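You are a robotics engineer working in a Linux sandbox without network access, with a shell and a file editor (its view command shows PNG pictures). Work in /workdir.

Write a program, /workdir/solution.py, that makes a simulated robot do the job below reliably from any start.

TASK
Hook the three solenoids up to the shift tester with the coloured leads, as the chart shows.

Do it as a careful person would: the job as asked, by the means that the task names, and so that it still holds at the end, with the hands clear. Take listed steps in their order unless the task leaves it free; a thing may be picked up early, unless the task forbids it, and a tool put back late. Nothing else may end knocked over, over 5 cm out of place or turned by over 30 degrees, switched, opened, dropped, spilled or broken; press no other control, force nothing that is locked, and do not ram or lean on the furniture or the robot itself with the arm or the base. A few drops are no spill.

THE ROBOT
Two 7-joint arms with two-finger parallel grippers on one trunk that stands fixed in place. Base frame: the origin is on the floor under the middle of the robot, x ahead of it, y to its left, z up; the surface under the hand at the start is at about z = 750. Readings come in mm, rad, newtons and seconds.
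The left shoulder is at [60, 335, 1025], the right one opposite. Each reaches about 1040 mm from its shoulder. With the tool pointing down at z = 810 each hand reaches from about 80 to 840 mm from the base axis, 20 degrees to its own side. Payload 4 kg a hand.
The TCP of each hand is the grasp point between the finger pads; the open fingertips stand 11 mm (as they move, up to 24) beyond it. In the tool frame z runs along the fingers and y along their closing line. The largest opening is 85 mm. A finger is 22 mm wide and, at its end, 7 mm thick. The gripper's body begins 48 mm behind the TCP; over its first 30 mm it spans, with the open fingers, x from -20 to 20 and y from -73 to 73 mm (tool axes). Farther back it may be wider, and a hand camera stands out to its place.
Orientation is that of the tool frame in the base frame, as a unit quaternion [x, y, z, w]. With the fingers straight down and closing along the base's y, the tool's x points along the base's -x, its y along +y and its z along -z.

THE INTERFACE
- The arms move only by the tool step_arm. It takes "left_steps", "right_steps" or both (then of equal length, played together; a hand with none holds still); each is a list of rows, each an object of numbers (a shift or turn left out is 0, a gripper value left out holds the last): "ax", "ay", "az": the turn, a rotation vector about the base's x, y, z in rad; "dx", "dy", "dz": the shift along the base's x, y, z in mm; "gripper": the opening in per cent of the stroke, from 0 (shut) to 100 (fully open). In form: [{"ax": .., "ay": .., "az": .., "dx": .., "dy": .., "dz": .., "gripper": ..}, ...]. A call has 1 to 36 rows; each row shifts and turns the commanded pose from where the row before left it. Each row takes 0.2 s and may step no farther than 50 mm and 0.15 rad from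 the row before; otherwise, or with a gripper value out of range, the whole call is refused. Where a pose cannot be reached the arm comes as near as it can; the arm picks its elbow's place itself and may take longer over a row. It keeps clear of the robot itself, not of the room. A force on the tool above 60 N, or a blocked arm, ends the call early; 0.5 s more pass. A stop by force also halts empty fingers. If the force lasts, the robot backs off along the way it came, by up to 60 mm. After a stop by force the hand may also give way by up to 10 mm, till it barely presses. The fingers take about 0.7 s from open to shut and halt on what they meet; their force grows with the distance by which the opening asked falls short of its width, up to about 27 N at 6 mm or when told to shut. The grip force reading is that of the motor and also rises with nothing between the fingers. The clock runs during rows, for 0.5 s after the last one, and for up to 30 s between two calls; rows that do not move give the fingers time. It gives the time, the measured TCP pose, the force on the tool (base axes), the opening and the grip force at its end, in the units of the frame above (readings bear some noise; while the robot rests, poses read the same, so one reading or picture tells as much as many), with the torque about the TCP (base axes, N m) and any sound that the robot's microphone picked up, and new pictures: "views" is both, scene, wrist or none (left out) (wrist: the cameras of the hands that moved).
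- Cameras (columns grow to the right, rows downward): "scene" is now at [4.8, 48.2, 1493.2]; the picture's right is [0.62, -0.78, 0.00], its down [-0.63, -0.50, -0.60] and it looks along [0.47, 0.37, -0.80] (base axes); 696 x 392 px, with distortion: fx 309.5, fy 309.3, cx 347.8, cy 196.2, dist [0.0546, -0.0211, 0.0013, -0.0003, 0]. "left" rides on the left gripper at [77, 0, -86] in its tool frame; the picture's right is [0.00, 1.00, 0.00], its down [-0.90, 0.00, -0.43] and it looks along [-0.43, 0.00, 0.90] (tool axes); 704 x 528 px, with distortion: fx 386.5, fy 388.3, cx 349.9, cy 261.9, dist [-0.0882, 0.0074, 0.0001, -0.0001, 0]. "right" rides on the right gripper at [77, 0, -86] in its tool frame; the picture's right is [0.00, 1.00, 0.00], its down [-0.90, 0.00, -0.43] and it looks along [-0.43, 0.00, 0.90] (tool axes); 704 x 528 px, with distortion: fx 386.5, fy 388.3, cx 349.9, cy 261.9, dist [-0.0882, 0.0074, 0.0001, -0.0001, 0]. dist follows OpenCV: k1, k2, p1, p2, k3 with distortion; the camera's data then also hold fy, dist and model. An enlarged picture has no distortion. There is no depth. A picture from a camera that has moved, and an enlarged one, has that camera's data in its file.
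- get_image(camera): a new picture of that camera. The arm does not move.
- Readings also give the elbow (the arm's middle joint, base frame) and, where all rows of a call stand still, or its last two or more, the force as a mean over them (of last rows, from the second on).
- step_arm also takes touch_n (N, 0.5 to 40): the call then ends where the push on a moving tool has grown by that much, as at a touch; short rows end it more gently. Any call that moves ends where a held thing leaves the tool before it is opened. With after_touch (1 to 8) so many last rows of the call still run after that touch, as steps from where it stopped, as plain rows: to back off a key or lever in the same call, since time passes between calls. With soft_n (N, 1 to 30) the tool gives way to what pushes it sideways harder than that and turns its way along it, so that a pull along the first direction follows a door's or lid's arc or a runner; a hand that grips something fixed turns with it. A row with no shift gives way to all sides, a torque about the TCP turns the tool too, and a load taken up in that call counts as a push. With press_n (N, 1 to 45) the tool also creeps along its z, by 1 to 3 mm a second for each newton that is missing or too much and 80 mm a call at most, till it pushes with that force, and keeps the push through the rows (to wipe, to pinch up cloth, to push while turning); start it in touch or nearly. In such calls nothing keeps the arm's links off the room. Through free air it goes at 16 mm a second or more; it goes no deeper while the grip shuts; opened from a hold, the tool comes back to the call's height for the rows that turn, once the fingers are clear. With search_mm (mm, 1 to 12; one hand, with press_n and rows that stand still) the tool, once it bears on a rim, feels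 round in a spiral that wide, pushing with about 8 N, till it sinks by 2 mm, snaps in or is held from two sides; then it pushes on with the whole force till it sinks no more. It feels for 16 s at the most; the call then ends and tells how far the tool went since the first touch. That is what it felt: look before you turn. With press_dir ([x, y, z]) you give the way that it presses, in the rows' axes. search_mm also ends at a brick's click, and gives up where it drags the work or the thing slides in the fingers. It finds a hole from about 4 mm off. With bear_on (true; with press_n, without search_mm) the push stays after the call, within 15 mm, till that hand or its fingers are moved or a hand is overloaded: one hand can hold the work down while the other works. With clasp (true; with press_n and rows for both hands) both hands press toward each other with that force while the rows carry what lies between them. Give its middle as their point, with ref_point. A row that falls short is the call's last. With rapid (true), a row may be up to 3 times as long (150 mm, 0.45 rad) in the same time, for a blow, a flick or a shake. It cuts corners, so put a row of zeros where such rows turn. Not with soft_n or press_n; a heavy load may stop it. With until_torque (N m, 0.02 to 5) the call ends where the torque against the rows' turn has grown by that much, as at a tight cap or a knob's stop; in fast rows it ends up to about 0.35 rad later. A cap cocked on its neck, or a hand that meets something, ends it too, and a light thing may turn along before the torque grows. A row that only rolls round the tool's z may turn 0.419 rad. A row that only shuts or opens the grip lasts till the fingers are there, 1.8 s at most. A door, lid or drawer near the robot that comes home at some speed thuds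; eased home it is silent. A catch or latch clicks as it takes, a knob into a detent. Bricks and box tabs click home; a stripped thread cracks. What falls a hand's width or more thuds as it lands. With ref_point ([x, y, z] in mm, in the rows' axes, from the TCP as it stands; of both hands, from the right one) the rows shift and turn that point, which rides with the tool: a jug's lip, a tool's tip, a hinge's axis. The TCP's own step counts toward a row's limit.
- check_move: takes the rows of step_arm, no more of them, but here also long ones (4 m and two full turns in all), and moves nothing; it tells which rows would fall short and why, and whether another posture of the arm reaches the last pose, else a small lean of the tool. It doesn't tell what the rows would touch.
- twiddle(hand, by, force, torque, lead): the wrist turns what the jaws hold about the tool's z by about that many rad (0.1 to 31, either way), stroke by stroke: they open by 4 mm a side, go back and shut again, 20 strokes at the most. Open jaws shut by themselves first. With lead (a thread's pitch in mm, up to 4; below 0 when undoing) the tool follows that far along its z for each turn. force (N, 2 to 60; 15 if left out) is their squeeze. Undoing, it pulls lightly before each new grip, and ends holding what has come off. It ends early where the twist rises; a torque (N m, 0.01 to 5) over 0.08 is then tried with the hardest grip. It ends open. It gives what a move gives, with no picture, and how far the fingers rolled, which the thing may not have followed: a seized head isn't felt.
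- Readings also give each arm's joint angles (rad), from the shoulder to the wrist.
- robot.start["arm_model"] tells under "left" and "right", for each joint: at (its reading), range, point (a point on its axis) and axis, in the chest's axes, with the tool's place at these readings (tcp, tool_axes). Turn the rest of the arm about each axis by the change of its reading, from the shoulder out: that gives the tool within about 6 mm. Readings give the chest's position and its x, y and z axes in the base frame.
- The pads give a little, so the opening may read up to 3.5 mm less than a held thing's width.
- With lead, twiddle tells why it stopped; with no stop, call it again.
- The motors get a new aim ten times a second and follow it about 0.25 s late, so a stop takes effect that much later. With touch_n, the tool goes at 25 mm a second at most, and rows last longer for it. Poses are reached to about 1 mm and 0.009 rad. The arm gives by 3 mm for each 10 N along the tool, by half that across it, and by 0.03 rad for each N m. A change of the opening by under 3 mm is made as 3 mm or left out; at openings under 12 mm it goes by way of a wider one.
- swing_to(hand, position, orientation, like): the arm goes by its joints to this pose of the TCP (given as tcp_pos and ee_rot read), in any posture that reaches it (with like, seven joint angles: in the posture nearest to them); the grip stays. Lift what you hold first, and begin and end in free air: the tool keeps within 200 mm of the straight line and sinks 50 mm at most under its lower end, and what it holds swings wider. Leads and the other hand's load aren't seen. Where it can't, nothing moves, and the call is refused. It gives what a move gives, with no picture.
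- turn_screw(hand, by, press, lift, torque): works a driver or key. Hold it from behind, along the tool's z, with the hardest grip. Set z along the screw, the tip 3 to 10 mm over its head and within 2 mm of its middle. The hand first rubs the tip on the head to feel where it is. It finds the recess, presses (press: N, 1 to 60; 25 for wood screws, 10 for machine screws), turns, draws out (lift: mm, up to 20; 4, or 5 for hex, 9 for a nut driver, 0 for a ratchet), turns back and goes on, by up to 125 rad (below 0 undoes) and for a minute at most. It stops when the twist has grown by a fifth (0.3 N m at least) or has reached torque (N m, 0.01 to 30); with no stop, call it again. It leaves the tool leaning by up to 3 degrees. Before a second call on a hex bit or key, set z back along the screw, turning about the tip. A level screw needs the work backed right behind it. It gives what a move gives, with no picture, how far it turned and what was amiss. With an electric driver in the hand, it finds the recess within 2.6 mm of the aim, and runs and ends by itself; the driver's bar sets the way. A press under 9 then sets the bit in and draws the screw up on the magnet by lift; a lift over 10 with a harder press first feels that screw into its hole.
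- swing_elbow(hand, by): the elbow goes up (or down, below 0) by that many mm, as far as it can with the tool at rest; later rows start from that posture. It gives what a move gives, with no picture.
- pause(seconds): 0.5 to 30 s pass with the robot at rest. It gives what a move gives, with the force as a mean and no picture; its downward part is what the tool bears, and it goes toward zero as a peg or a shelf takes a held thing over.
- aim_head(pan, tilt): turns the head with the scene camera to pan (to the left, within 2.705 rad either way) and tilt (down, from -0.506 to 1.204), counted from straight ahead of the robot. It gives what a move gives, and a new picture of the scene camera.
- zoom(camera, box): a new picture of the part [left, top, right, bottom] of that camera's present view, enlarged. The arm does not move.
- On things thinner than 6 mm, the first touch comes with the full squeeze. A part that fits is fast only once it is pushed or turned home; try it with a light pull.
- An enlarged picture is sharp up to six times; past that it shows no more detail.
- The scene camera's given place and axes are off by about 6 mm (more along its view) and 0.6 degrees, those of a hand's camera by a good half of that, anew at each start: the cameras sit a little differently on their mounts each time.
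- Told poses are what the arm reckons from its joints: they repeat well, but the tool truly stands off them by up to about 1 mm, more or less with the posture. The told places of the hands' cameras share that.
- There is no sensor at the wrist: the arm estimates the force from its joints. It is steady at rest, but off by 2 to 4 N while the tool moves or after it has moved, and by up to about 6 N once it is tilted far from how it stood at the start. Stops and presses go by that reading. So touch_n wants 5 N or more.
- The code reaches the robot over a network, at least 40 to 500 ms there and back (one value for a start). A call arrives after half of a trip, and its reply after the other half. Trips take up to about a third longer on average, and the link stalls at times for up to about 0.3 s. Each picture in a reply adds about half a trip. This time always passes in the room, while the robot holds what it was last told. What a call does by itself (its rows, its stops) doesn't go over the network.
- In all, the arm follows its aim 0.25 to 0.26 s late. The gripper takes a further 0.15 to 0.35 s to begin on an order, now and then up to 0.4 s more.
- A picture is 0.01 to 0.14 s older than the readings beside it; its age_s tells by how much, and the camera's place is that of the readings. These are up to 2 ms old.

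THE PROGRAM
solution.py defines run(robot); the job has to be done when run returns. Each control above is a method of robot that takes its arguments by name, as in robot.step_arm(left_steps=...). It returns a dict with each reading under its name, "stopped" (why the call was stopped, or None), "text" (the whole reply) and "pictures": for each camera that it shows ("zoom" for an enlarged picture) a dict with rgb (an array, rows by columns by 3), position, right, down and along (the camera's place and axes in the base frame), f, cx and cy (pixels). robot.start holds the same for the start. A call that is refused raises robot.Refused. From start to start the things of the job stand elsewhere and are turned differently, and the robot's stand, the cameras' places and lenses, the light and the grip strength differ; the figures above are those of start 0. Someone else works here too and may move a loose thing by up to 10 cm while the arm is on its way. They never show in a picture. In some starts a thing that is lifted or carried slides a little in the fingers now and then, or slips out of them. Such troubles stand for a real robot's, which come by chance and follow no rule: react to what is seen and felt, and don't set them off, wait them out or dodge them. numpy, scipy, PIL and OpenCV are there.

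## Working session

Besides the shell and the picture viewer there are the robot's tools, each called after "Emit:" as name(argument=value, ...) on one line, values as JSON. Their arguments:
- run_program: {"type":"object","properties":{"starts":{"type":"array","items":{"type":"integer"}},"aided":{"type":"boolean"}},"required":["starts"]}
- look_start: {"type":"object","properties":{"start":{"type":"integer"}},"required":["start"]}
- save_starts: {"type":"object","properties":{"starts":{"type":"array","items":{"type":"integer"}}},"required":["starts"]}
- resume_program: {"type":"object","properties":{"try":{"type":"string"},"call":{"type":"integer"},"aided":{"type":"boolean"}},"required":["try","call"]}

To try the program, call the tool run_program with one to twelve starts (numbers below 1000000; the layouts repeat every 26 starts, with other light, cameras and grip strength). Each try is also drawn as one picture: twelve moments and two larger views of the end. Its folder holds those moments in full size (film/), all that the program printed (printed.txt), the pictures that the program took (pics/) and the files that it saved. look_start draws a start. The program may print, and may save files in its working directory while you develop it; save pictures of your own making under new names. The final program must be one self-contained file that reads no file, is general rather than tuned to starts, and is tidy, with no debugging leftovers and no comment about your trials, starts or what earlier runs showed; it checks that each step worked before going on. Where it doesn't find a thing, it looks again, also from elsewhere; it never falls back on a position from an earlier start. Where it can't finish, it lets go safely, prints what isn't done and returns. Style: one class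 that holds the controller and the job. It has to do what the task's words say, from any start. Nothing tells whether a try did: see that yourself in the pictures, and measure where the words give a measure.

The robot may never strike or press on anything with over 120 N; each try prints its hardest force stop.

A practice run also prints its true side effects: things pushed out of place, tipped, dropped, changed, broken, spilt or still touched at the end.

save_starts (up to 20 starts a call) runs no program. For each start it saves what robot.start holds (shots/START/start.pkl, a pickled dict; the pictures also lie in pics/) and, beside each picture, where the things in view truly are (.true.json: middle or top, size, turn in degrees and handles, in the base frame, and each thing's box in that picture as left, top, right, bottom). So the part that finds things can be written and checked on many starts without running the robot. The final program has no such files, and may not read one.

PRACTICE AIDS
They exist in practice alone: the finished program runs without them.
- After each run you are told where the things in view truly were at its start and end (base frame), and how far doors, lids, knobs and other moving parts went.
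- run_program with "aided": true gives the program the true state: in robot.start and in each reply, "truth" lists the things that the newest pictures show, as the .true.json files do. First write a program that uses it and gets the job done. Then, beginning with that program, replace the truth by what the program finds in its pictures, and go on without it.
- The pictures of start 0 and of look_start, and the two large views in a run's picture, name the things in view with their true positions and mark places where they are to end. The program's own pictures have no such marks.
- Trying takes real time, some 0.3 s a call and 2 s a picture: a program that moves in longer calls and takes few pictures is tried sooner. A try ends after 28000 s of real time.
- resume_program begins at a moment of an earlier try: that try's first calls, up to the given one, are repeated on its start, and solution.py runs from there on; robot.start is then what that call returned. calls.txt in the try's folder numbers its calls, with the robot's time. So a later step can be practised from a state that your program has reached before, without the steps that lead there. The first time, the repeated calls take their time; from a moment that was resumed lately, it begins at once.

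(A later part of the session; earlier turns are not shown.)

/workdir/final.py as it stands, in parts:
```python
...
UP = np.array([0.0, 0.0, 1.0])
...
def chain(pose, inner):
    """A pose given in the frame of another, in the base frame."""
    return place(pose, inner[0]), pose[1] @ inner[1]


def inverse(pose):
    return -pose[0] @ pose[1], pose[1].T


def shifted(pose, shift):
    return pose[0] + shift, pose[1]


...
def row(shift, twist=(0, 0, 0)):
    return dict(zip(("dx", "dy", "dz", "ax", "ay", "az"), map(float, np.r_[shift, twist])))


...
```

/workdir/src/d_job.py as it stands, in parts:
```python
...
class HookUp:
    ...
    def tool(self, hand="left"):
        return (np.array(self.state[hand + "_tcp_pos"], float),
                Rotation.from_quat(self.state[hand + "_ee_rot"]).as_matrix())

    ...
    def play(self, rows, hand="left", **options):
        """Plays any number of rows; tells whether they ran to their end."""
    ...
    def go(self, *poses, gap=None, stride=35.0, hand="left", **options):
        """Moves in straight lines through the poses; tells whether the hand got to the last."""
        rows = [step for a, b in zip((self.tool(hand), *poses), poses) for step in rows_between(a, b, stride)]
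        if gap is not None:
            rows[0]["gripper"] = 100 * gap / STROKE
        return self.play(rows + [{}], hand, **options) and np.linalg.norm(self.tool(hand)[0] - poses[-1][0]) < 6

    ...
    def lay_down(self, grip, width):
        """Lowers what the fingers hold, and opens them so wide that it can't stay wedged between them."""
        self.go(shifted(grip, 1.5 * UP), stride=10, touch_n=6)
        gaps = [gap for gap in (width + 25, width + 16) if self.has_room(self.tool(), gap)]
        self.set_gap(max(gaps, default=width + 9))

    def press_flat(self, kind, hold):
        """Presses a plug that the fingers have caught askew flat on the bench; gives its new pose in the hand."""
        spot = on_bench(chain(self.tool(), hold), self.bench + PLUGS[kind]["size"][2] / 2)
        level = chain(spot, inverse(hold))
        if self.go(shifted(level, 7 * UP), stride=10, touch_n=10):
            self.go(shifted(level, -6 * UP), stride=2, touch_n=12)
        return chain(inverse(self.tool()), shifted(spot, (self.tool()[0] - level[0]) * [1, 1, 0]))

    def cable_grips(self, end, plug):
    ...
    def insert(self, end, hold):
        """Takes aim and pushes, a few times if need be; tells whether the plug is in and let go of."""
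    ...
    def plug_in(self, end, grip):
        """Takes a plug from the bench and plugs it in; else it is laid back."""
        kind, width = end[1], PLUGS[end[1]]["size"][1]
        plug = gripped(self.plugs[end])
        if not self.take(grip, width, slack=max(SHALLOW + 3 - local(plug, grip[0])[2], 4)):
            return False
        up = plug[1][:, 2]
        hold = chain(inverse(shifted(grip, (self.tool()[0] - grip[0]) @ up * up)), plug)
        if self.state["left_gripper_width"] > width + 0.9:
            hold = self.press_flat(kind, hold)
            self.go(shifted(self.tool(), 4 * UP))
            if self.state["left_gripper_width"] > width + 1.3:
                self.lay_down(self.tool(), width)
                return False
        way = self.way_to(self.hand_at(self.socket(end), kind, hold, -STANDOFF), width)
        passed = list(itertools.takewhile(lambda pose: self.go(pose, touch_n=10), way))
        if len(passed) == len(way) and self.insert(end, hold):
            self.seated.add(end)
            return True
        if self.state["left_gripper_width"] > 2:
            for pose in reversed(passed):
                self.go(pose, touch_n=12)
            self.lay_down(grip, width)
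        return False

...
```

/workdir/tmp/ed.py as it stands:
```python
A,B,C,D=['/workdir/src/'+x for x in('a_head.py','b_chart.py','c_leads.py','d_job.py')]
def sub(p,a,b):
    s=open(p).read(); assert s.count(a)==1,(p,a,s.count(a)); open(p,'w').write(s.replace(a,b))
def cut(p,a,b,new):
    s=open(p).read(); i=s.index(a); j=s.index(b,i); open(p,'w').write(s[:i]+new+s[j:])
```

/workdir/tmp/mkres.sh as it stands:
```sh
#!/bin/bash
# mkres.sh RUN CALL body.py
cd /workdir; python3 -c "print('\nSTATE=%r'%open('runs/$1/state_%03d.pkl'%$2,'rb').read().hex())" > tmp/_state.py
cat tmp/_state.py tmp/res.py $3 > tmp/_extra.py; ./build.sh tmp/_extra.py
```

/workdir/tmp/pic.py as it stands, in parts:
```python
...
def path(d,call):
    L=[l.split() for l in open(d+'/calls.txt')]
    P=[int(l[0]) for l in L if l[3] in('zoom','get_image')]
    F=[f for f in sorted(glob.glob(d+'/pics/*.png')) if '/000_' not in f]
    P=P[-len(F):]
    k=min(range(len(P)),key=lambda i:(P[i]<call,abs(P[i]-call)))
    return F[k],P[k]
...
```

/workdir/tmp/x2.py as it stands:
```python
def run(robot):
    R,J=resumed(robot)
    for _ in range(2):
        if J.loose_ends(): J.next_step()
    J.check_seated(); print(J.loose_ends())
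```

```bash
cd /workdir && grep -v "  T [ry]\|T blue r" runs/021_start36/log.txt | cut -c1-150 | sed -n 23,70p
```

```text
      #14 816s p[533.1, 147.0, 780.7] F[-0.2, -0.7, 0.1] w30.4/0.1 
      #15 818s p[533.2, 147.0, 781.0] F[-0.1, -0.6, 0.6] w21.6/42.5 
    < take True 
    > press_flat flat <[-3.0, 0.0, 21.4] ypr[3.142, 0.0, 3.142]> 
      #16 820s p[540.4, 151.7, 785.7] F[-1.0, 0.4, -0.3] w21.6/43.1 
      #17 822s p[541.2, 151.8, 780.2] F[-0.8, 0.3, 0.7] w21.2/42.5 stopped in row 7 (left hand): the force on the tool changed by as much as was asked
    < press_flat <[-3.0, -0.1, 22.9] ypr[-3.137, 0.001, 3.14]> 
    #18 823s p[541.2, 151.9, 784.6] F[0.1, 0.4, -0.6] w21.2/42.7 
    #19 826s p[541.1, 152.4, 839.7] F[-1.0, -0.9, -1.4] w21.2/42.7 
    #20 832s p[615.0, 259.0, 839.0] F[-0.8, -0.6, 0.1] w21.2/43.0 
    #21 834s p[639.8, 259.4, 840.1] F[-2.1, -0.8, -0.2] w21.2/42.6 
    #22 836s p[640.8, 259.1, 820.8] F[-2.2, -0.7, 0.3] w21.2/43.1 
    > take_aim (blue, flat) <[-3.0, -0.1, 22.9] ypr[-3.137, 0.001, 3.14]> 
      #23 zoom 
      T blue flat connector [641.0, 259.0, 800.0] -89.0 90
        fit <[-2.6, -0.7, 3.8] ypr[0.0, 0.0, 0.0]> 0.173
      < see_held None 
    < take_aim (None, None) 
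    #24 838s p[640.1, 258.9, 821.1] F[-1.1, -0.2, 0.1] w21.2/42.4 
    #25 839s p[640.2, 259.5, 839.7] F[-1.1, 0.4, 0.2] w21.2/42.5 
    #26 841s p[615.3, 259.0, 839.2] F[-0.1, -0.7, -1.0] w21.2/42.9 
    #27 847s p[541.5, 152.2, 840.3] F[-1.2, 0.8, 0.2] w21.2/43.0 
    > lay_down <[532.7, 146.9, 780.8] ypr[2.16, 0.0, 2.692]> 20.00 
      #28 851s p[532.6, 146.0, 782.9] F[-1.3, 0.2, 1.4] w20.8/42.4 
      #29 852s p[532.6, 146.0, 783.1] F[-1.2, 0.1, 1.6] w45.6/0.0 
    < lay_down None 
  < plug_in False 
< try_end True <[542.1, 149.6, 761.5] ypr[-0.982, 0.0, 0.884]> crowd 0
=== step at call 29 seated [('blue', 'round'), ('red', 'flat'), ('red', 'round'), ('yellow', 'flat'), ('yellow', 'round')] cpu 3
> survey  
  #30 854s p[532.8, 146.8, 889.3] F[-1.3, 0.1, -0.2] w45.6/0.0 
  #31 857s p[489.4, 328.6, 1089.3] F[-0.3, 0.5, 0.3] w85.2/0.1 
  #32 get_image
  #33 860s p[409.6, 499.0, 1079.2] F[-0.1, 0.4, -0.1] w85.2/0.0 
  #34 get_image
  #35 864s p[539.8, 158.7, 1059.6] F[-1.2, 1.6, -0.5] w85.2/0.0 
  #36 get_image
< survey view view view {('blue', 'flat'):<[539.8, 147.8, 757.3] ypr[-1.002, 0.0, 0.0]>} 
> try_end (blue, flat) <[539.8, 147.8, 757.3] ypr[-1.002, 0.0, 0.0]>
  > look_closely (blue, flat) 
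    #37 867s p[522.8, 173.2, 898.6] F[0.0, 0.6, -0.5] w85.2/0.1 
    #38 zoom 
      T blue flat connector [539.0, 150.0, 762.0] -146.0 90
  < look_closely view <[539.3, 147.0, 761.3] ypr[-0.962, 0.0, 1.178]> crowd 0
  > plug_in (blue, flat) <[529.8, 144.1, 780.8] ypr[2.18, 0.0, 2.692]> <[539.3, 147.0, 761.3] ypr[-0.962, 0.0, 1.178]>
    > take <[529.8, 144.1, 780.8] ypr[2.18, 0.0, 2.692]> 20.00 
      #39 870s p[520.5, 137.9, 893.7] F[-0.3, 0.7, 1.6] w29.6/0.0 
      #40 871s p[521.0, 137.6, 842.5] F[-1.5, 0.0, 2.1] w29.6/0.1 
```

```bash
cd /workdir && python3 - <<'E'
import sys; sys.path.insert(0,'tmp')
from ed import *
sub(D,'''        if self.go(shifted(level, 7 * UP), stride=10, touch_n=10):
            self.go(shifted(level, -6 * UP), stride=2, touch_n=12)
''','''        if self.go(shifted(level, 7 * UP), stride=10, touch_n=10):
            self.go(shifted(level, -2 * UP), stride=2, touch_n=6)
            self.play([{}] * 12, press_n=26)
''')
E
sed -i 's/range(2)/range(1)/' tmp/x2.py; tmp/mkres.sh 017_start36 424 tmp/x2.py
```

```text
(no output)
```

Emit:
resume_program(try="runs/017_start36", call=424, aided=true)

```text
start 36: the program ran to its end; ended at 842 s after 27 calls; force stops 0; side effects: none; picture: runs/022_start36/film.png
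truly, at the start (base frame, mm): red test lead middle [581.0, 423.0, 754.0]; red round-pin plug middle [527.0, 617.0, 757.0], turned 5.0 degrees; red flat connector middle [596.0, 232.0, 758.0], turned 160.0 degrees; yellow test lead middle [577.0, 410.0, 754.0]; yellow round-pin plug middle [629.0, 615.0, 757.0], turned -14.0 degrees; yellow flat connector middle [532.0, 204.0, 757.0], turned 170.0 degrees; blue test lead middle [604.0, 339.0, 755.0]; blue round-pin plug middle [559.0, 539.0, 758.0], turned 3.0 degrees; blue flat connector middle [662.0, 141.0, 757.0], turned -169.0 degrees; scored rotor middle [620.0, -130.0, 787.0], turned -90.0 degrees
truly, at the end (base frame, mm): red test lead middle [617.0, 343.0, 770.0]; red round-pin plug middle [696.0, 490.0, 798.0], turned -89.0 degrees; red flat connector middle [695.0, 215.0, 798.0], turned -90.0 degrees; yellow test lead middle [612.0, 302.0, 773.0]; yellow round-pin plug middle [696.0, 445.0, 798.0], turned -90.0 degrees; yellow flat connector middle [695.0, 170.0, 798.0], turned -90.0 degrees; blue test lead middle [586.0, 311.0, 764.0]; blue round-pin plug middle [696.0, 400.0, 798.0], turned -90.0 degrees; blue flat connector middle [543.0, 148.0, 762.0], turned -148.0 degrees; hook-up chart middle [936.0, 348.0, 908.0], turned -89.0 degrees; scored rotor middle [620.0, -130.0, 787.0], turned -90.0 degrees; pump cover middle [600.0, -310.0, 799.0], turned -90.0 degrees; new rotor middle [600.0, -310.0, 796.0], turned -90.0 degrees; flange nut middle [600.0, -260.0, 801.0], turned -90.0 degrees
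[('blue', 'flat')]
```

```bash
cd /workdir && grep -v "  T [ry]\|T blue r" runs/022_start36/log.txt | cut -c1-150 | sed -n 23,62p
```

```text
      #14 816s p[532.3, 146.8, 780.9] F[-0.8, -0.5, 1.4] w30.4/0.2 
      #15 817s p[532.7, 146.9, 781.4] F[-0.3, -0.1, 3.0] w22.4/42.8 
    < take True 
    > press_flat flat <[-3.0, 0.0, 22.0] ypr[3.142, 0.0, 3.142]> 
      #16 819s p[541.0, 151.9, 786.4] F[-1.2, 0.3, -0.3] w22.0/42.4 
      #17 821s p[540.6, 152.0, 782.0] F[-1.3, -0.3, 0.1] w22.0/42.6 stopped in row 6 (left hand): the force on the tool changed by as much as was aske
      #18 824s p[543.0, 151.7, 776.2] F[-5.3, 4.0, 25.4] w20.0/42.6 
    < press_flat <[-3.0, -0.2, 18.9] ypr[-3.135, -0.002, 3.133]> 
    #19 826s p[543.2, 151.5, 776.2] F[-2.8, 2.0, 20.0] w20.0/42.7 
    #20 829s p[541.0, 152.2, 829.5] F[-0.4, 1.2, -1.0] w20.0/42.9 
    > lay_down <[532.7, 147.0, 780.8] ypr[2.16, 0.0, 2.692]> 20.00 
      #21 832s p[532.7, 147.1, 781.9] F[-0.8, 0.5, 2.4] w20.0/42.6 
      #22 834s p[532.7, 147.2, 781.9] F[-0.8, 0.5, 2.5] w44.8/0.0 
    < lay_down None 
  < plug_in False 
< try_end True <[542.1, 149.6, 761.5] ypr[-0.982, 0.0, 0.884]> crowd 0
> check_seated  
  #23 835s p[532.6, 146.6, 890.1] F[-0.4, -0.8, 1.6] w44.8/0.0 
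  #24 838s p[685.2, 444.3, 932.3] F[-1.3, 0.2, -0.3] w84.8/0.1 
  #25 zoom 
      T blue flat connector [543.0, 148.0, 762.0] -148.0 90
    fit <[0.1, -0.1, -0.0] ypr[0.01, 0.0, 0.0]> 0.091
  < is_home True 
    fit <[0.3, -0.2, -0.0] ypr[0.01, 0.0, 0.0]> 0.083
  < is_home True 
    fit <[0.1, -0.2, 0.0] ypr[0.01, 0.0, 0.0]> 0.048
  < is_home True 
  #26 841s p[685.5, 212.4, 932.0] F[-1.8, 1.2, 0.5] w84.8/0.0 
  #27 zoom 
      T blue flat connector [543.0, 148.0, 762.0] -148.0 90
    fit <[0.2, -0.3, 0.0] ypr[0.01, 0.0, 0.0]> 0.047
  < is_home True 
    fit <[0.4, -0.1, 0.0] ypr[0.0, 0.0, 0.0]> 0.075
  < is_home True 
< check_seated None 
```

```bash
cd /workdir && python3 - <<'E'
import sys; sys.path.insert(0,'tmp')
from ed import *
sub(D,'''        return chain(inverse(self.tool()), shifted(spot, (self.tool()[0] - level[0]) * [1, 1, 0]))
''','''        hold = chain(inverse(self.tool()), shifted(spot, (self.tool()[0] - level[0]) * [1, 1, 0]))
        self.play([row(12 * UP)] * 2 + [{}])
        return hold
''')
sub(D,'''            self.go(shifted(self.tool(), 4 * UP))
            if self.state["left_gripper_width"] > width + 1.3:
                self.lay_down(self.tool(), width)
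                return False
''','')
E
tmp/mkres.sh 017_start36 424 tmp/x2.py
```

```text
(no output)
```

Emit:
resume_program(try="runs/017_start36", call=424, aided=true)

```text
start 36: the program ran to its end; ended at 930 s after 101 calls; force stops 0; side effects: none; picture: runs/023_start36/film.png
truly, at the start (base frame, mm): red test lead middle [581.0, 423.0, 754.0]; red round-pin plug middle [527.0, 617.0, 757.0], turned 5.0 degrees; red flat connector middle [596.0, 232.0, 758.0], turned 160.0 degrees; yellow test lead middle [577.0, 410.0, 754.0]; yellow round-pin plug middle [629.0, 615.0, 757.0], turned -14.0 degrees; yellow flat connector middle [532.0, 204.0, 757.0], turned 170.0 degrees; blue test lead middle [604.0, 339.0, 755.0]; blue round-pin plug middle [559.0, 539.0, 758.0], turned 3.0 degrees; blue flat connector middle [662.0, 141.0, 757.0], turned -169.0 degrees; scored rotor middle [620.0, -130.0, 787.0], turned -90.0 degrees
truly, at the end (base frame, mm): red test lead middle [617.0, 343.0, 770.0]; red round-pin plug middle [696.0, 490.0, 798.0], turned -89.0 degrees; red flat connector middle [695.0, 215.0, 798.0], turned -90.0 degrees; yellow test lead middle [612.0, 302.0, 772.0]; yellow round-pin plug middle [696.0, 445.0, 798.0], turned -90.0 degrees; yellow flat connector middle [695.0, 170.0, 798.0], turned -90.0 degrees; blue test lead middle [586.0, 313.0, 763.0]; blue round-pin plug middle [696.0, 400.0, 798.0], turned -90.0 degrees; blue flat connector middle [540.0, 151.0, 762.0], turned -146.0 degrees; hook-up chart middle [936.0, 348.0, 908.0], turned -89.0 degrees; scored rotor middle [620.0, -130.0, 787.0], turned -90.0 degrees; pump cover middle [600.0, -310.0, 799.0], turned -90.0 degrees; new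 rotor middle [600.0, -310.0, 796.0], turned -90.0 degrees; flange nut middle [600.0, -260.0, 801.0], turned -90.0 degrees
[('blue', 'flat')]
```

```bash
cd /workdir && grep -v "  T [ry]\|T blue r" runs/023_start36/log.txt | cut -c1-130 | sed -n 24,64p
```

```text
      #15 818s p[532.2, 146.4, 780.9] F[-0.6, -0.8, 0.5] w20.8/42.7 
    < take True 
    #16 821s p[533.0, 146.8, 840.0] F[-0.8, -0.2, 0.4] w20.8/43.0 
    #17 828s p[614.7, 258.9, 839.4] F[-0.9, -0.6, -0.3] w20.8/42.6 
    #18 829s p[639.8, 258.6, 839.7] F[-1.7, -0.5, 0.1] w20.8/42.7 
    #19 831s p[640.3, 258.9, 820.1] F[-2.0, -0.1, 0.2] w20.8/42.6 
    > take_aim (blue, flat) <[-3.0, -0.0, 21.8] ypr[3.142, 0.0, 3.142]> 
      #20 zoom 
      T blue flat connector [641.0, 259.0, 799.0] -90.0 92
        fit <[-1.9, -0.7, 1.6] ypr[0.0, -0.025, -0.0]> 0.138
      < see_held <[641.5, 258.2, 799.9] ypr[0.002, -0.027, -0.004]> 
      #21 zoom 
      T blue flat connector [641.0, 259.0, 799.0] -90.0 92
      socket 0.91 [ 0.   -0.02  0.02]
    < take_aim (<[709.3, 259.2, 797.7] ypr[0.002, 0.0, 0.0]>, <[-1.1, -0.7, 20.2] ypr[3.142, 0.025, 3.142]>) 
    > push_home <[709.3, 259.2, 797.7] ypr[0.002, 0.0, 0.0]> flat <[-1.1, -0.7, 20.2] ypr[3.142, 0.025, 3.142]> (0, 0) 
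      #22 834s p[678.8, 259.7, 817.7] F[-1.4, -0.8, -0.2] w20.8/43.3 
      #23 835s p[683.0, 260.2, 818.2] F[-0.6, 0.0, 0.0] w20.8/42.8 
      #24 836s p[684.8, 259.2, 818.1] F[-0.7, 0.4, -0.7] w20.8/42.3 
      #25 837s p[686.2, 259.4, 819.1] F[-1.5, 0.7, 1.3] w20.8/42.9 
      #26 838s p[686.7, 259.5, 819.1] F[-4.2, 1.0, 2.4] w20.8/42.5 
      #27 839s p[687.0, 259.5, 819.0] F[-7.9, 1.8, 4.1] w20.8/42.9 
      #28 840s p[687.2, 259.6, 819.2] F[-10.5, 2.2, 4.1] w20.8/42.8 
      #29 841s p[687.3, 259.6, 819.3] F[-12.0, 2.9, 4.2] w20.8/42.2 
      #30 842s p[687.1, 259.7, 819.1] F[-2.7, -0.3, 1.3] w20.8/42.9 
    < push_home False 
    #31 844s p[642.9, 260.0, 819.3] F[-0.1, 0.0, -0.3] w20.8/43.0 
    > take_aim (blue, flat) <[-1.1, -0.7, 20.2] ypr[3.142, 0.025, 3.142]> 
      #32 zoom 
      T blue flat connector [643.0, 260.0, 798.0] -89.0 90
        fit <[-0.1, -0.3, 0.1] ypr[0.0, 0.0, 0.0]> 0.123
      < see_held <[643.4, 259.0, 799.1] ypr[0.012, -0.001, 0.0]> 
      #33 zoom 
      T blue flat connector [643.0, 260.0, 798.0] -89.0 90
      socket 0.92 [-0.    0.01  0.25]
    < take_aim (<[709.3, 259.2, 797.9] ypr[0.002, 0.0, 0.0]>, <[-1.0, -1.0, 20.2] ypr[3.142, 0.025, 3.142]>) 
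    > push_home <[709.3, 259.2, 797.9] ypr[0.002, 0.0, 0.0]> flat <[-1.0, -1.0, 20.2] ypr[3.142, 0.025, 3.142]> (0, 0) 
      #34 846s p[679.0, 260.1, 817.1] F[-1.3, -1.2, 0.8] w20.8/43.2 
      #35 848s p[682.3, 259.8, 818.4] F[-0.7, 0.4, 1.0] w20.8/43.2 
      #36 849s p[685.2, 260.4, 818.1] F[0.2, 0.0, 0.4] w20.8/43.0 
      #37 850s p[686.6, 260.7, 818.9] F[-1.1, 0.0, 2.4] w20.8/43.1 
```

```bash
cd /workdir; ls; wc -l src/*.py; cat src/d_job.py
```

```text
__pycache__
build.sh
final.py
pics
runs
shots
solution.py
src
start0
tmp
  328 src/a_head.py
   55 src/b_chart.py
  244 src/c_leads.py
  552 src/d_job.py
 1179 total


# ---------------------------------------------------------------- the job

class HookUp:
    """Moves the left arm, looks through its camera and does the job.

    An end is a pair of a lead's colour and a kind of plug.
    """

    def __init__(self, robot):
        self.robot = robot
        self.state = robot.start
        self.lens = make_view(robot.start["pictures"]["left"])
        self.lens_in_tool = chain(inverse(self.tool()), self.lens["told"])
        self.mount = np.zeros(6)
        self.gains = np.ones(3)
        self.bench = BENCH_Z
        self.units = {}
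        self.labels = {}
        self.wiring = {}
        self.seated = set()
        self.views = []
        self.plugs = {}
        self.failures = Counter()
        self.shifts = Counter()
        self.popped = False

    # ---- moving

    def tool(self, hand="left"):
        return (np.array(self.state[hand + "_tcp_pos"], float),
                Rotation.from_quat(self.state[hand + "_ee_rot"]).as_matrix())

    def force(self):
        return np.array(self.state["left_force"], float)

    def heard(self, sound):
        return any(line.startswith("heard") and sound in line for line in self.state["text"].splitlines())

    def play(self, rows, hand="left", **options):
        """Plays any number of rows; tells whether they ran to their end."""
        for first in range(0, len(rows), 36):
            self.state = self.robot.step_arm(**{hand + "_steps": rows[first:first + 36]}, **options)
            self.popped |= self.heard("pop")
            if self.state["stopped"]:
                return False
        return True

    def go(self, *poses, gap=None, stride=35.0, hand="left", **options):
        """Moves in straight lines through the poses; tells whether the hand got to the last."""
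        rows = [step for a, b in zip((self.tool(hand), *poses), poses) for step in rows_between(a, b, stride)]
        if gap is not None:
            rows[0]["gripper"] = 100 * gap / STROKE
        return self.play(rows + [{}], hand, **options) and np.linalg.norm(self.tool(hand)[0] - poses[-1][0]) < 6

    def set_gap(self, gap):
        """Opens or shuts the fingers; gives the width at which they halt."""
        self.play([{"gripper": 100 * gap / STROKE}, {}])
        return self.state["left_gripper_width"]

    def rise(self):
        position, axes = self.tool()
        if position[2] < self.bench + CLEAR_HEIGHT - 5:
            self.go((np.r_[position[:2], self.bench + CLEAR_HEIGHT], axes))

    def travel(self, pose, gap=STROKE):
        """Moves the empty hand to a pose high over the bench."""
        self.rise()
        return self.go(pose, gap=gap)

    def solids(self):
        """Everything that the hand has to keep clear of, as pairs of a pose and a box."""
        return ([(unit, box) for kind, unit in self.units.items() for box in BOXES[kind]]
                + [(self.socket(end), SEATED_BOX) for end in self.seated])

    def socket(self, end):
        unit = self.units[end[1]]
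        return sockets_of(unit)[self.wiring[end]], unit[1]

    def loose_ends(self):
        return sorted(set(self.wiring) - self.seated)

    def neighbours(self, end=None):
        """The solids of the loose plugs, but for that of one end."""
        return [solid for other, plug in self.plugs.items() if other != end for solid in plug_solids(plug, other[1])]

    def has_room(self, pose, gap, margin=2.5):
        return abs(yaw_of(pose[1])) < WIDEST_YAW and clearance(self.solids(), pose, gap) > margin

    def way_is_clear(self, poses, gap):
        return all(self.has_room(pose, gap) for a, b in zip(poses, poses[1:]) for pose in poses_between(a, b, 12))

    # ---- looking

    def facing(self, target, yaw, lean, distance):
        """The pose from which the hand camera sees a point from that far, clear of the fingers."""
        axes = tool_axes(yaw, lean)
        ray = axes @ self.lens_in_tool[1] @ unit_vector(np.array([0, -0.15, 1.0]))
        return target - distance * ray - axes @ self.lens_in_tool[0], axes

    def look(self, points=None):
        """A view from the hand camera; enlarged round the points, if there are any."""
        if points is None:
            picture = self.robot.get_image(camera="left")["pictures"]["left"]
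        else:
            now = mounted(dict(self.lens, told=chain(self.tool(), self.lens_in_tool)), self.mount)
            picture = self.robot.zoom(camera="left", box=box_round(now, points))["pictures"]["zoom"]
        return mounted(make_view(picture, self.gains), self.mount)

    # ---- getting ready

    def get_ready(self):
        """Takes the right hand out of the way and brings the left arm into its working posture."""
        self.go((np.array([330.0, -380.0, 1080.0]), FINGERS_DOWN), hand="right")
        axes = tool_axes(0)
        for detour in ([480, 440, 1100], [560, 360, 1060], [420, 400, 1060]):
            with contextlib.suppress(self.robot.Refused):
                self.state = self.robot.swing_to(hand="left", position=[520, 400, 1030], like=WORK_POSTURE,
                                                 orientation=Rotation.from_matrix(axes).as_quat().tolist())
            if np.abs(np.subtract(self.state["left_joint angles"], WORK_POSTURE)).max() < 1.0:
                return
            self.go((np.array(detour, float), axes))

    def find_units(self):
        """Finds the tester and the valve body, and calibrates the hand camera on their sockets."""
        for y in (400, 300, 520, 180):
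            self.travel((np.array([470.0, y, 1080.0]), tool_axes(0, 0.45)))
            self.gains *= white_balance(self.look()["rgb"])
            rough = spot_units(self.look(), self.bench)
            if len(rough) < 2:
                continue
            sightings = {kind: self.sight(kind, unit) for kind, unit in rough.items()}
            if min(map(len, sightings.values())) < 3:
                continue
            mount, units, misfit = adjust(sum(sightings.values(), []), rough)
            if misfit < 2.0:
                self.mount, self.units = mount, units
                self.bench = np.mean([unit[0][2] for unit in units.values()]) - SOCKET_HEIGHT
                for kind, unit in units.items():
                    self.labels[kind] = read_labels([mounted(view, mount) for _, view, _ in sightings[kind]], unit, kind)
                return True
        return False

    def sight(self, kind, unit):
        """Looks at a unit's sockets from several sides."""
        sightings = []
        for yaw, lean, distance in ((0, 0.7, 210), (0.55, 0.45, 210), (-0.55, 0.45, 210), (0, LEAN, 210)):
            self.travel(self.facing(unit[0], heading(unit[1][:, 0]) + yaw, lean, distance))
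            view = self.look(place(unit, corners([(0, 55), (-70, 70), (-15, 40)])))
            pixels = see_sockets(view, unit, kind)
            if pixels is not None:
                sightings.append((kind, view, pixels))
        return sightings

    def find_wiring(self):
        """Reads the chart, which stands behind the units."""
        behind = np.mean([place(unit, [215, -15, 105]) for unit in self.units.values()], axis=0)
        for aside, distance in ((0, 450), (-80, 420), (80, 420), (-180, 470), (180, 470)):
            middle = behind + [0, aside, 0]
            self.travel(self.facing(middle, 0, 0.8, distance))
            view = self.look(middle + corners([(0, 0), (-290, 290), (-110, 110)]))
            self.wiring = read_chart(view, middle, self.labels)
            if self.wiring:
                return True
        return False

    # ---- finding the loose plugs

    def foot(self):
        """The point on the bench between the fronts of the units."""
        return np.r_[np.mean([unit[0][:2] for unit in self.units.values()], axis=0), self.bench]

    def area(self, height):
        """A grid over the part of the bench where the leads can lie."""
        return plane_grid(self.foot() + [-170, 0, height], [1, 0, 0], [0, 1, 0], (600, 1000), 1.0)

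    def survey(self, loose):
        """Takes views of the bench till they show the loose ends, and notes how these lie."""
        self.views, fits = [], []
        for x, y, z, lean in STATIONS:
            self.travel((self.foot() + [x, y, z], tool_axes(0, lean)))
            view = mark_leads(self.look(), self.solids())
            self.views.append(view)
            for colour in {colour for colour, _ in loose}:
                kinds = [kind for kind in PLUGS if (colour, kind) in loose]
                seen = [see_plug(view, colour, kinds, near, self.bench) for near in plug_spots(view, colour, self.area(8))]
                fits += [(colour, *fit) for fit in seen if fit]
            self.plugs = {}
            for colour, kind, plug, _ in sorted(fits, key=lambda fit: fit[3]):
                if all(np.linalg.norm(plug[0] - other[0]) > 12 for other in self.plugs.values()):
                    self.plugs.setdefault((colour, kind), plug)
            if len(self.views) >= 3 and len(self.plugs) == len(loose):
                return

    def look_closely(self, end):
        """Looks at a plug from over its cable and notes how it lies; gives the view, or None if it isn't there."""
        colour, kind = end
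        plug = self.plugs[end]
        self.travel(self.facing(plug[0], np.clip(heading(plug[1][:, 0]), -2.4, 2.4), LEAN, 240))
        view = self.look(place(on_bench(plug, self.bench), corners([(-50, 60), (-45, 45), (0, 0)])))
        seen = see_plug(view, colour, PLUGS, plug[0], self.bench, np.pi / 32)
        if seen is None or seen[0] != kind or np.linalg.norm(seen[1][0] - plug[0]) > 15:
            return None
        self.plugs[end] = seen[1]
        self.views.append(mark_leads(view, self.solids()))
        return self.views[-1]

    def hidden_end(self, end):
        """A guess at an end that wasn't made out: where its cable gets farthest from the other end."""
        area = self.area(CABLE / 2)
        points = area[opened(filled(self.views, end[0], area), 2)]
        if not len(points):
            return None
        other = (end[0], "flat" if end[1] == "round" else "round")
        start = self.plugs.get(other, self.socket(other))[0]
        return points[np.argmax(np.linalg.norm(points - start, axis=1))], np.eye(3)

    def is_cramped(self, end, plug):
        """Whether the units or the plugs in them leave the hand no room to take a plug."""
        gap = PLUGS[end[1]]["size"][1] + 10
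        return not all(self.has_room(plug_grip(pose, SHALLOW), gap) for pose in (plug, on_bench(plug, plug[0][2])))

    def crowding(self, end, plug, spare=0.0):
        """How badly the other leads' plugs and hanging cables are in the way of a grip on a plug."""
        width = PLUGS[end[1]]["size"][1]
        lack = spare - 3 - clearance(self.neighbours(end), plug_grip(plug, SHALLOW), width + 10)
        return 5 * max(lack, 0) + np.sqrt(clutter(self.views, end[0], on_bench(plug, self.bench), width + spare, HANGING))

    def drawback(self, end, plug):
        """How bad a place would be for a loose plug."""
        x, y, _ = plug[0] - self.foot()
        amiss = [min(x + 105, 270 - abs(y)), x + 20, 350 - plug[0][0], abs(y) - 350, 100 * (abs(heading(plug[1][:, 0])) - 2.1)]
        amiss += [np.linalg.norm(plug[0] - place(self.socket(other), [-70, 0, 0])) - 320
                  for other in self.seated if other[0] == end[0]]
        return 2 * np.maximum(amiss, 0).sum() + self.crowding(end, plug, 10.0)

    # ---- taking and moving

    def set_down_at(self, pose, gap, slack):
        """Lowers the fingers to a pose till they touch; tells whether they got to within the slack of it."""
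        back = np.cross(turn("z", yaw_of(pose[1]))[:, 0], pose[1][:, 1])
        above = shifted(pose, 25 * back)
        if self.travel(shifted(above, 90 * UP), gap) and self.go(shifted(above, 40 * UP)):
            if self.go(above, shifted(pose, 11 * back), touch_n=8):
                self.go(pose, stride=2.5, touch_n=6)
        return np.linalg.norm(self.tool()[0] - pose[0]) < slack

    def take(self, grip, width, slack):
        """Sets the fingers down round a thing and shuts them; tells whether they hold it."""
        if self.set_down_at(grip, width + 10, slack) and -3 < self.set_gap(0) - width < 3.5:
            return True
        self.set_gap(width + 10)
        return False

    def lay_down(self, grip, width):
        """Lowers what the fingers hold, and opens them so wide that it can't stay wedged between them."""
        self.go(shifted(grip, 1.5 * UP), stride=10, touch_n=6)
        gaps = [gap for gap in (width + 25, width + 16) if self.has_room(self.tool(), gap)]
        self.set_gap(max(gaps, default=width + 9))

    def press_flat(self, kind, hold):
        """Presses a plug that the fingers have caught askew flat on the bench; gives its new pose in the hand."""
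        spot = on_bench(chain(self.tool(), hold), self.bench + PLUGS[kind]["size"][2] / 2)
        level = chain(spot, inverse(hold))
        if self.go(shifted(level, 7 * UP), stride=10, touch_n=10):
            self.go(shifted(level, -2 * UP), stride=2, touch_n=6)
            self.play([{}] * 12, press_n=26)
        hold = chain(inverse(self.tool()), shifted(spot, (self.tool()[0] - level[0]) * [1, 1, 0]))
        self.play([row(12 * UP)] * 2 + [{}])
        return hold

    def cable_grips(self, end, plug):
        """Poses in which the fingers have room to take a lead's cable, the nearest to its plug first."""
        area = self.area(CABLE / 2)
        for spot in cable_spots(filled(self.views, end[0], area), area, plug[0]):
            for way in (spot[1][:, 0], -spot[1][:, 0]):
                grip = (spot[0] + FINGER * UP, tool_axes(heading(way), 0))
                if (self.has_room(grip, CABLE + 10) and clearance(self.neighbours(), grip, CABLE + 10) > 0
                        and clutter(self.views, end[0], spot, CABLE, LYING + HANGING) == 0):
                    yield grip
                    break

    def open_place(self, end, plug, grip):
        """Where to move a grip on the cable, so that the plug comes to lie free; None if it can't move."""
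        arm = plug[0] - grip[0]
        toward = unit_vector(arm * [1, 1, 0])
        follows = np.clip(1.25 - arm @ toward / 200, 0.3, 1)
        tethers = [place(self.socket(other), [-70, 0, 0]) for other in self.seated if other[0] == end[0]]
        options = []
        for length, way, twist in itertools.product((50, 75, 100, 130, 160), np.arange(12) * np.pi / 6,
                                                    (0, 0.8, -0.8) if follows > 0.9 else (0,)):
            shift, turned = turn("z", way)[:, 0] * length, turn("z", twist)
            drawn = toward * min(shift @ toward, 0)
            moved = (grip[0] + turned @ arm + drawn + follows * (shift - drawn), turned @ plug[1])
            goal = (grip[0] + shift, turned @ grip[1])
            strain = sum(max(np.linalg.norm(goal[0] - tether) + arm @ toward - 320, 0) for tether in tethers)
            options.append((0.2 * length + 15 * abs(twist) + 2 * strain + self.drawback(end, moved), goal))
        for _, goal in sorted(options, key=lambda option: option[0])[:20]:
            if self.way_is_clear([grip, goal], CABLE + 10):
                return goal
        return None

    def shift_aside(self, end):
        """Takes a lead by its cable and moves it into the open; tells whether there was a grip to try."""
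        plug = self.plugs.get(end) or self.hidden_end(end)
        if plug is None:
            return False
        first = 2 * (self.shifts[end] % 3)
        for grip in itertools.islice(self.cable_grips(end, plug), first, first + 3):
            goal = self.open_place(end, plug, grip)
            if goal is None:
                continue
            if self.take(shifted(grip, -3.5 * UP), CABLE, slack=7):
                if self.go(shifted(grip, 40 * UP), touch_n=10):
                    self.go(shifted(goal, 40 * UP), touch_n=10)
                position, axes = self.tool()
                self.lay_down((np.r_[position[:2], grip[0][2] + 2], axes), CABLE)
            return True
        return False

    def nudge(self, end):
        """Sets the shut fingers on a plug and slides it toward more room; tells whether there was a way to."""
        if end not in self.plugs or self.look_closely(end) is None:
            return False
        plug = self.plugs[end]
        top = plug[0] + (extent(plug[1], end[1], UP) / 2 + FINGER) * UP
        options = []
        for way, yaw in itertools.product(np.arange(12) * np.pi / 6, (heading(plug[1][:, 0]), 0.0)):
            shift = turn("z", heading(plug[1][:, 0]) + way)[:, 0] * 40
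            start = (top, tool_axes(yaw, 0))
            if self.way_is_clear([start, shifted(start, shift)], 0.0):
                follows = 0.35 + 0.35 * abs(np.sin(way))
                cost = self.drawback(end, shifted(plug, follows * shift)) + self.crowding(end, shifted(plug, shift / 5))
                options.append((cost - 5 * follows + (yaw == 0), start, shift))
        if not options:
            return False
        _, start, shift = min(options, key=lambda option: option[0])
        if self.set_down_at(shifted(start, -4 * UP), 0.0, slack=10):
            self.play([row(-1.2 * UP)] + [row(shift / 12)] * 12)
        return True

    def tip_over(self, end):
        """Pushes a flat connector that stands on its side over onto its face, to each side in turn."""
        spot = on_bench(self.plugs[end], self.bench)
        for side in ((1, -1), (-1, 1))[self.shifts[end] % 2]:
            start, stop = (chain(spot, ([0, side * y, 16.5 + FINGER], tool_axes(0, 0))) for y in (-23, 10))
            if self.way_is_clear([start, stop], 0.0):
                if self.set_down_at(start, 0.0, slack=3):
                    self.go(stop, stride=3, touch_n=10)
                return

    # ---- plugging in

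    def hand_at(self, socket, kind, hold, depth, offset=(0, 0)):
        """The tool's pose that puts the tip of the held plug that deep into a socket."""
        middle = [depth - PLUGS[kind]["size"][0] / 2 - PLUGS[kind]["nose"], *offset]
        return chain((place(socket, middle), socket[1]), inverse(hold))

    def way_to(self, goal, gap):
        """Poses that lead the held plug from the bench, over the other leads, to a pose before its socket."""
        position, axes = self.tool()
        for height, back in itertools.product((90, 120, 150), (25, 75)):
            level, lane = self.bench + height, goal[0][0] - back
            way = [(np.r_[position[:2], level], axes),
                   (np.array([min(position[0], lane), position[1], level]), axes),
                   (np.array([lane, goal[0][1], level]), goal[1]),
                   (np.r_[goal[0][:2], level], goal[1])]
            if self.way_is_clear(way, gap):
                break
        return [pose for k, pose in enumerate(way) if k != 1 or position[0] > lane] + [goal]

    def take_aim(self, end, hold):
        """The socket and the plug in the hand as the camera sees them now; None if the plug is amiss."""
        colour, kind = end
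        guess = chain(self.tool(), hold)
        plug = see_held(self.look(place(guess, corners([(-24, 26), (-12, 12), (-10, 11)]))), colour, kind, guess)
        if plug is None:
            return None, None
        socket = self.socket(end)
        view = self.look(place(socket, corners([(0, 0), (-15, 15), (-16, 16)])))
        score, point = peak(*match_socket(view, socket, kind, (25, 29) if kind == "round" else (25, 19)))
        return (point, socket[1]) if score > 0.55 else socket, chain(inverse(self.tool()), plug)

    def push_home(self, socket, kind, hold, offset):
        """Pushes the plug into its socket; tells whether it snapped in. It ends with no push left."""
        axis = socket[1][:, 0]
        for depth in (-8, -4, -1.5):
            self.go(self.hand_at(socket, kind, hold, depth, offset), stride=10)
        entry, rest = self.tool()[0] + 1.5 * axis, self.force()
        snapped, push, aside = False, 0.0, np.zeros(3)
        for _ in range(26):
            self.play([row(1.4 * axis + (0.08 * aside if push > 4 else 0))])
            load = self.force() - rest
            push, depth = -load @ axis, (self.tool()[0] - entry) @ axis
            aside, snapped = load + push * axis, self.heard("snap")
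            if snapped or push > 28 or (push > 11 and depth < 2.2) or depth > PLUGS[kind]["nose"] + 4:
                break
        for _ in range(5):
            load = self.force() - rest
            if np.linalg.norm(load) < 4:
                break
            self.play([row(load * [0.42, 0.12, 0.12])])
        return snapped

    def insert(self, end, hold):
        """Takes aim and pushes, a few times if need be; tells whether the plug is in and let go of."""
        kind, width = end[1], PLUGS[end[1]]["size"][1]
        for offset in ((0, 0), (0, 0), (0, 1.3), (0, -1.3), (1.3, 0), (-1.3, 0)):
            socket, hold = self.take_aim(end, hold)
            if hold is None or not self.has_room(self.hand_at(socket, kind, hold, PLUGS[kind]["nose"]), width, 1.0):
                return False
            if self.push_home(socket, kind, hold, offset):
                self.set_gap(width + 7)
                self.go(shifted(self.tool(), 30 * UP - 6 * socket[1][:, 0]), stride=10)
                return True
            self.go(self.hand_at(socket, kind, hold, -STANDOFF), stride=10)
        return False

    def plug_in(self, end, grip):
        """Takes a plug from the bench and plugs it in; else it is laid back."""
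        kind, width = end[1], PLUGS[end[1]]["size"][1]
        plug = gripped(self.plugs[end])
        if not self.take(grip, width, slack=max(SHALLOW + 3 - local(plug, grip[0])[2], 4)):
            return False
        up = plug[1][:, 2]
        hold = chain(inverse(shifted(grip, (self.tool()[0] - grip[0]) @ up * up)), plug)
        if self.state["left_gripper_width"] > width + 0.9:
            hold = self.press_flat(kind, hold)
        way = self.way_to(self.hand_at(self.socket(end), kind, hold, -STANDOFF), width)
        passed = list(itertools.takewhile(lambda pose: self.go(pose, touch_n=10), way))
        if len(passed) == len(way) and self.insert(end, hold):
            self.seated.add(end)
            return True
        if self.state["left_gripper_width"] > 2:
            for pose in reversed(passed):
                self.go(pose, touch_n=12)
            self.lay_down(grip, width)
        return False

    def check_seated(self):
        """Looks at the plugs in their sockets, and counts only those as seated that are seen to be home."""
        self.popped = False
        for kind, unit in self.units.items():
            doubtful = {end for end in self.seated if end[1] == kind}
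            for yaw, lean in ((0, 0.15), (0.6, 0.0), (-0.6, 0.0)):
                if doubtful:
                    self.travel(self.facing(place(unit, [-14, 0, 0]), heading(unit[1][:, 0]) + yaw, lean, 230))
                    view = self.look(place(unit, corners([(-50, 15), (-70, 70), (0, 0)])))
                    doubtful = {end for end in doubtful if not is_home(view, *end, self.socket(end))}
            self.seated -= doubtful

    # ---- the order of the work

    def rank(self, end):
        """Leads that the others would bury come first, then a lead that is begun, then the inner leads.

        Flat connectors go before round plugs, which fit however the cable is twisted.
        """
        colour, kind = end
        places = [plug[0] - self.foot() for other, plug in self.plugs.items() if other[0] == colour]
        exposed = any(x > -135 and abs(y) < 210 for x, y, _ in places)
        begun = any(other[0] == colour for other in self.seated)
        span = np.linalg.norm(self.socket((colour, "round"))[0] - self.socket((colour, "flat"))[0])
        return self.failures[end] // 2, not exposed, not begun, kind != "flat", round(span / 20), -self.plugs[end][0][0]

    def make_room(self, end, ways):
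        """Tries the ways to free an end, with another one first each time; tells whether one was taken."""
        taken = any(way(end) for way in (ways if self.shifts[end] % 2 == 0 else ways[::-1]))
        self.shifts[end] += 1
        return taken

    def best_grip(self, end, view):
        """The deepest grip on a plug for which a close view shows room."""
        plug, width = self.plugs[end], PLUGS[end[1]]["size"][1]
        if end[1] == "flat" and abs(roll_of(plug)) > 0.5 and self.has_room(edge_grip(plug, self.bench), width + 10):
            return edge_grip(plug, self.bench)
        deep = plug_grip(plug, DEEP)
        free = (abs(roll_of(plug)) < 0.1 and self.has_room(deep, width + 10)
                and clearance(self.neighbours(end), deep, width + 10) > 0
                and clutter([view], end[0], on_bench(plug, self.bench), width, LYING) == 0)
        return deep if free else plug_grip(plug, SHALLOW)

    def try_end(self, end):
        """Plugs an end in, or lays it flat, unless a close look shows it hemmed in; tells whether it was touched."""
        allowed = 6.5 + 3 * max(self.shifts[end] - 1, 0)
        if self.is_cramped(end, self.plugs[end]) or self.crowding(end, self.plugs[end]) > allowed + 12:
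            return False
        view = self.look_closely(end)
        plug = self.plugs[end]
        if view is None or self.is_cramped(end, plug) or self.crowding(end, plug) > allowed:
            return False
        if abs(roll_of(plug)) > 1.25:
            self.tip_over(end)
            self.shifts[end] += 1
        elif not self.plug_in(end, self.best_grip(end, view)):
            self.failures[end] += 1
        return True

    def next_step(self):
        """Surveys the bench, then frees one loose end or plugs it in."""
        loose = self.loose_ends()
        self.survey(loose)
        ends = sorted(self.plugs, key=self.rank)
        for end in ends:
            if self.shifts[end] < 3 and self.is_cramped(end, self.plugs[end]):
                if self.make_room(end, [self.shift_aside, self.nudge]):
                    return
        if any(self.try_end(end) for end in ends if self.failures[end] <= 2 * self.shifts[end] + 1):
            return
        for end in sorted(loose, key=lambda end: self.shifts[end]):
            if self.make_room(end, [self.nudge, self.shift_aside]):
                return

    def work(self):
        """Does the job; tells what is left undone, or gives None."""
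        self.get_ready()
        if not self.find_units():
            return "the tester and the valve body were not found; nothing is hooked up"
        if not self.find_wiring():
            return "the chart could not be read; nothing is hooked up"
        for _ in range(MOST_STEPS):
            self.next_step()
            if self.popped or not self.loose_ends():
                self.check_seated()
                if not self.loose_ends():
                    return None
        return self.unplugged()

    def unplugged(self):
        names = [f"the {colour} lead's {kind} plug" for colour, kind in self.loose_ends()]
        return "not plugged in: " + (", ".join(names) if self.wiring else "all three leads")

    def let_go(self):
        """Lays down what the fingers may still hold, and lifts the open hand clear."""
        width = self.state["left_gripper_width"]
        if width > 2 and self.state["left_finger_force"] > 10:
            position, axes = self.tool()
            self.lay_down((np.r_[position[:2], self.bench + FINGER], axes), width)
        self.rise()
        self.set_gap(STROKE)


def run(robot):
    job = HookUp(robot)
    try:
        amiss = job.work()
    except robot.Refused as refusal:
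        amiss = f"a call was refused ({refusal}); {job.unplugged()}"
    with contextlib.suppress(robot.Refused):
        job.let_go()
    print("Not done: " + amiss if amiss else "All three leads are hooked up as the chart shows.")
```

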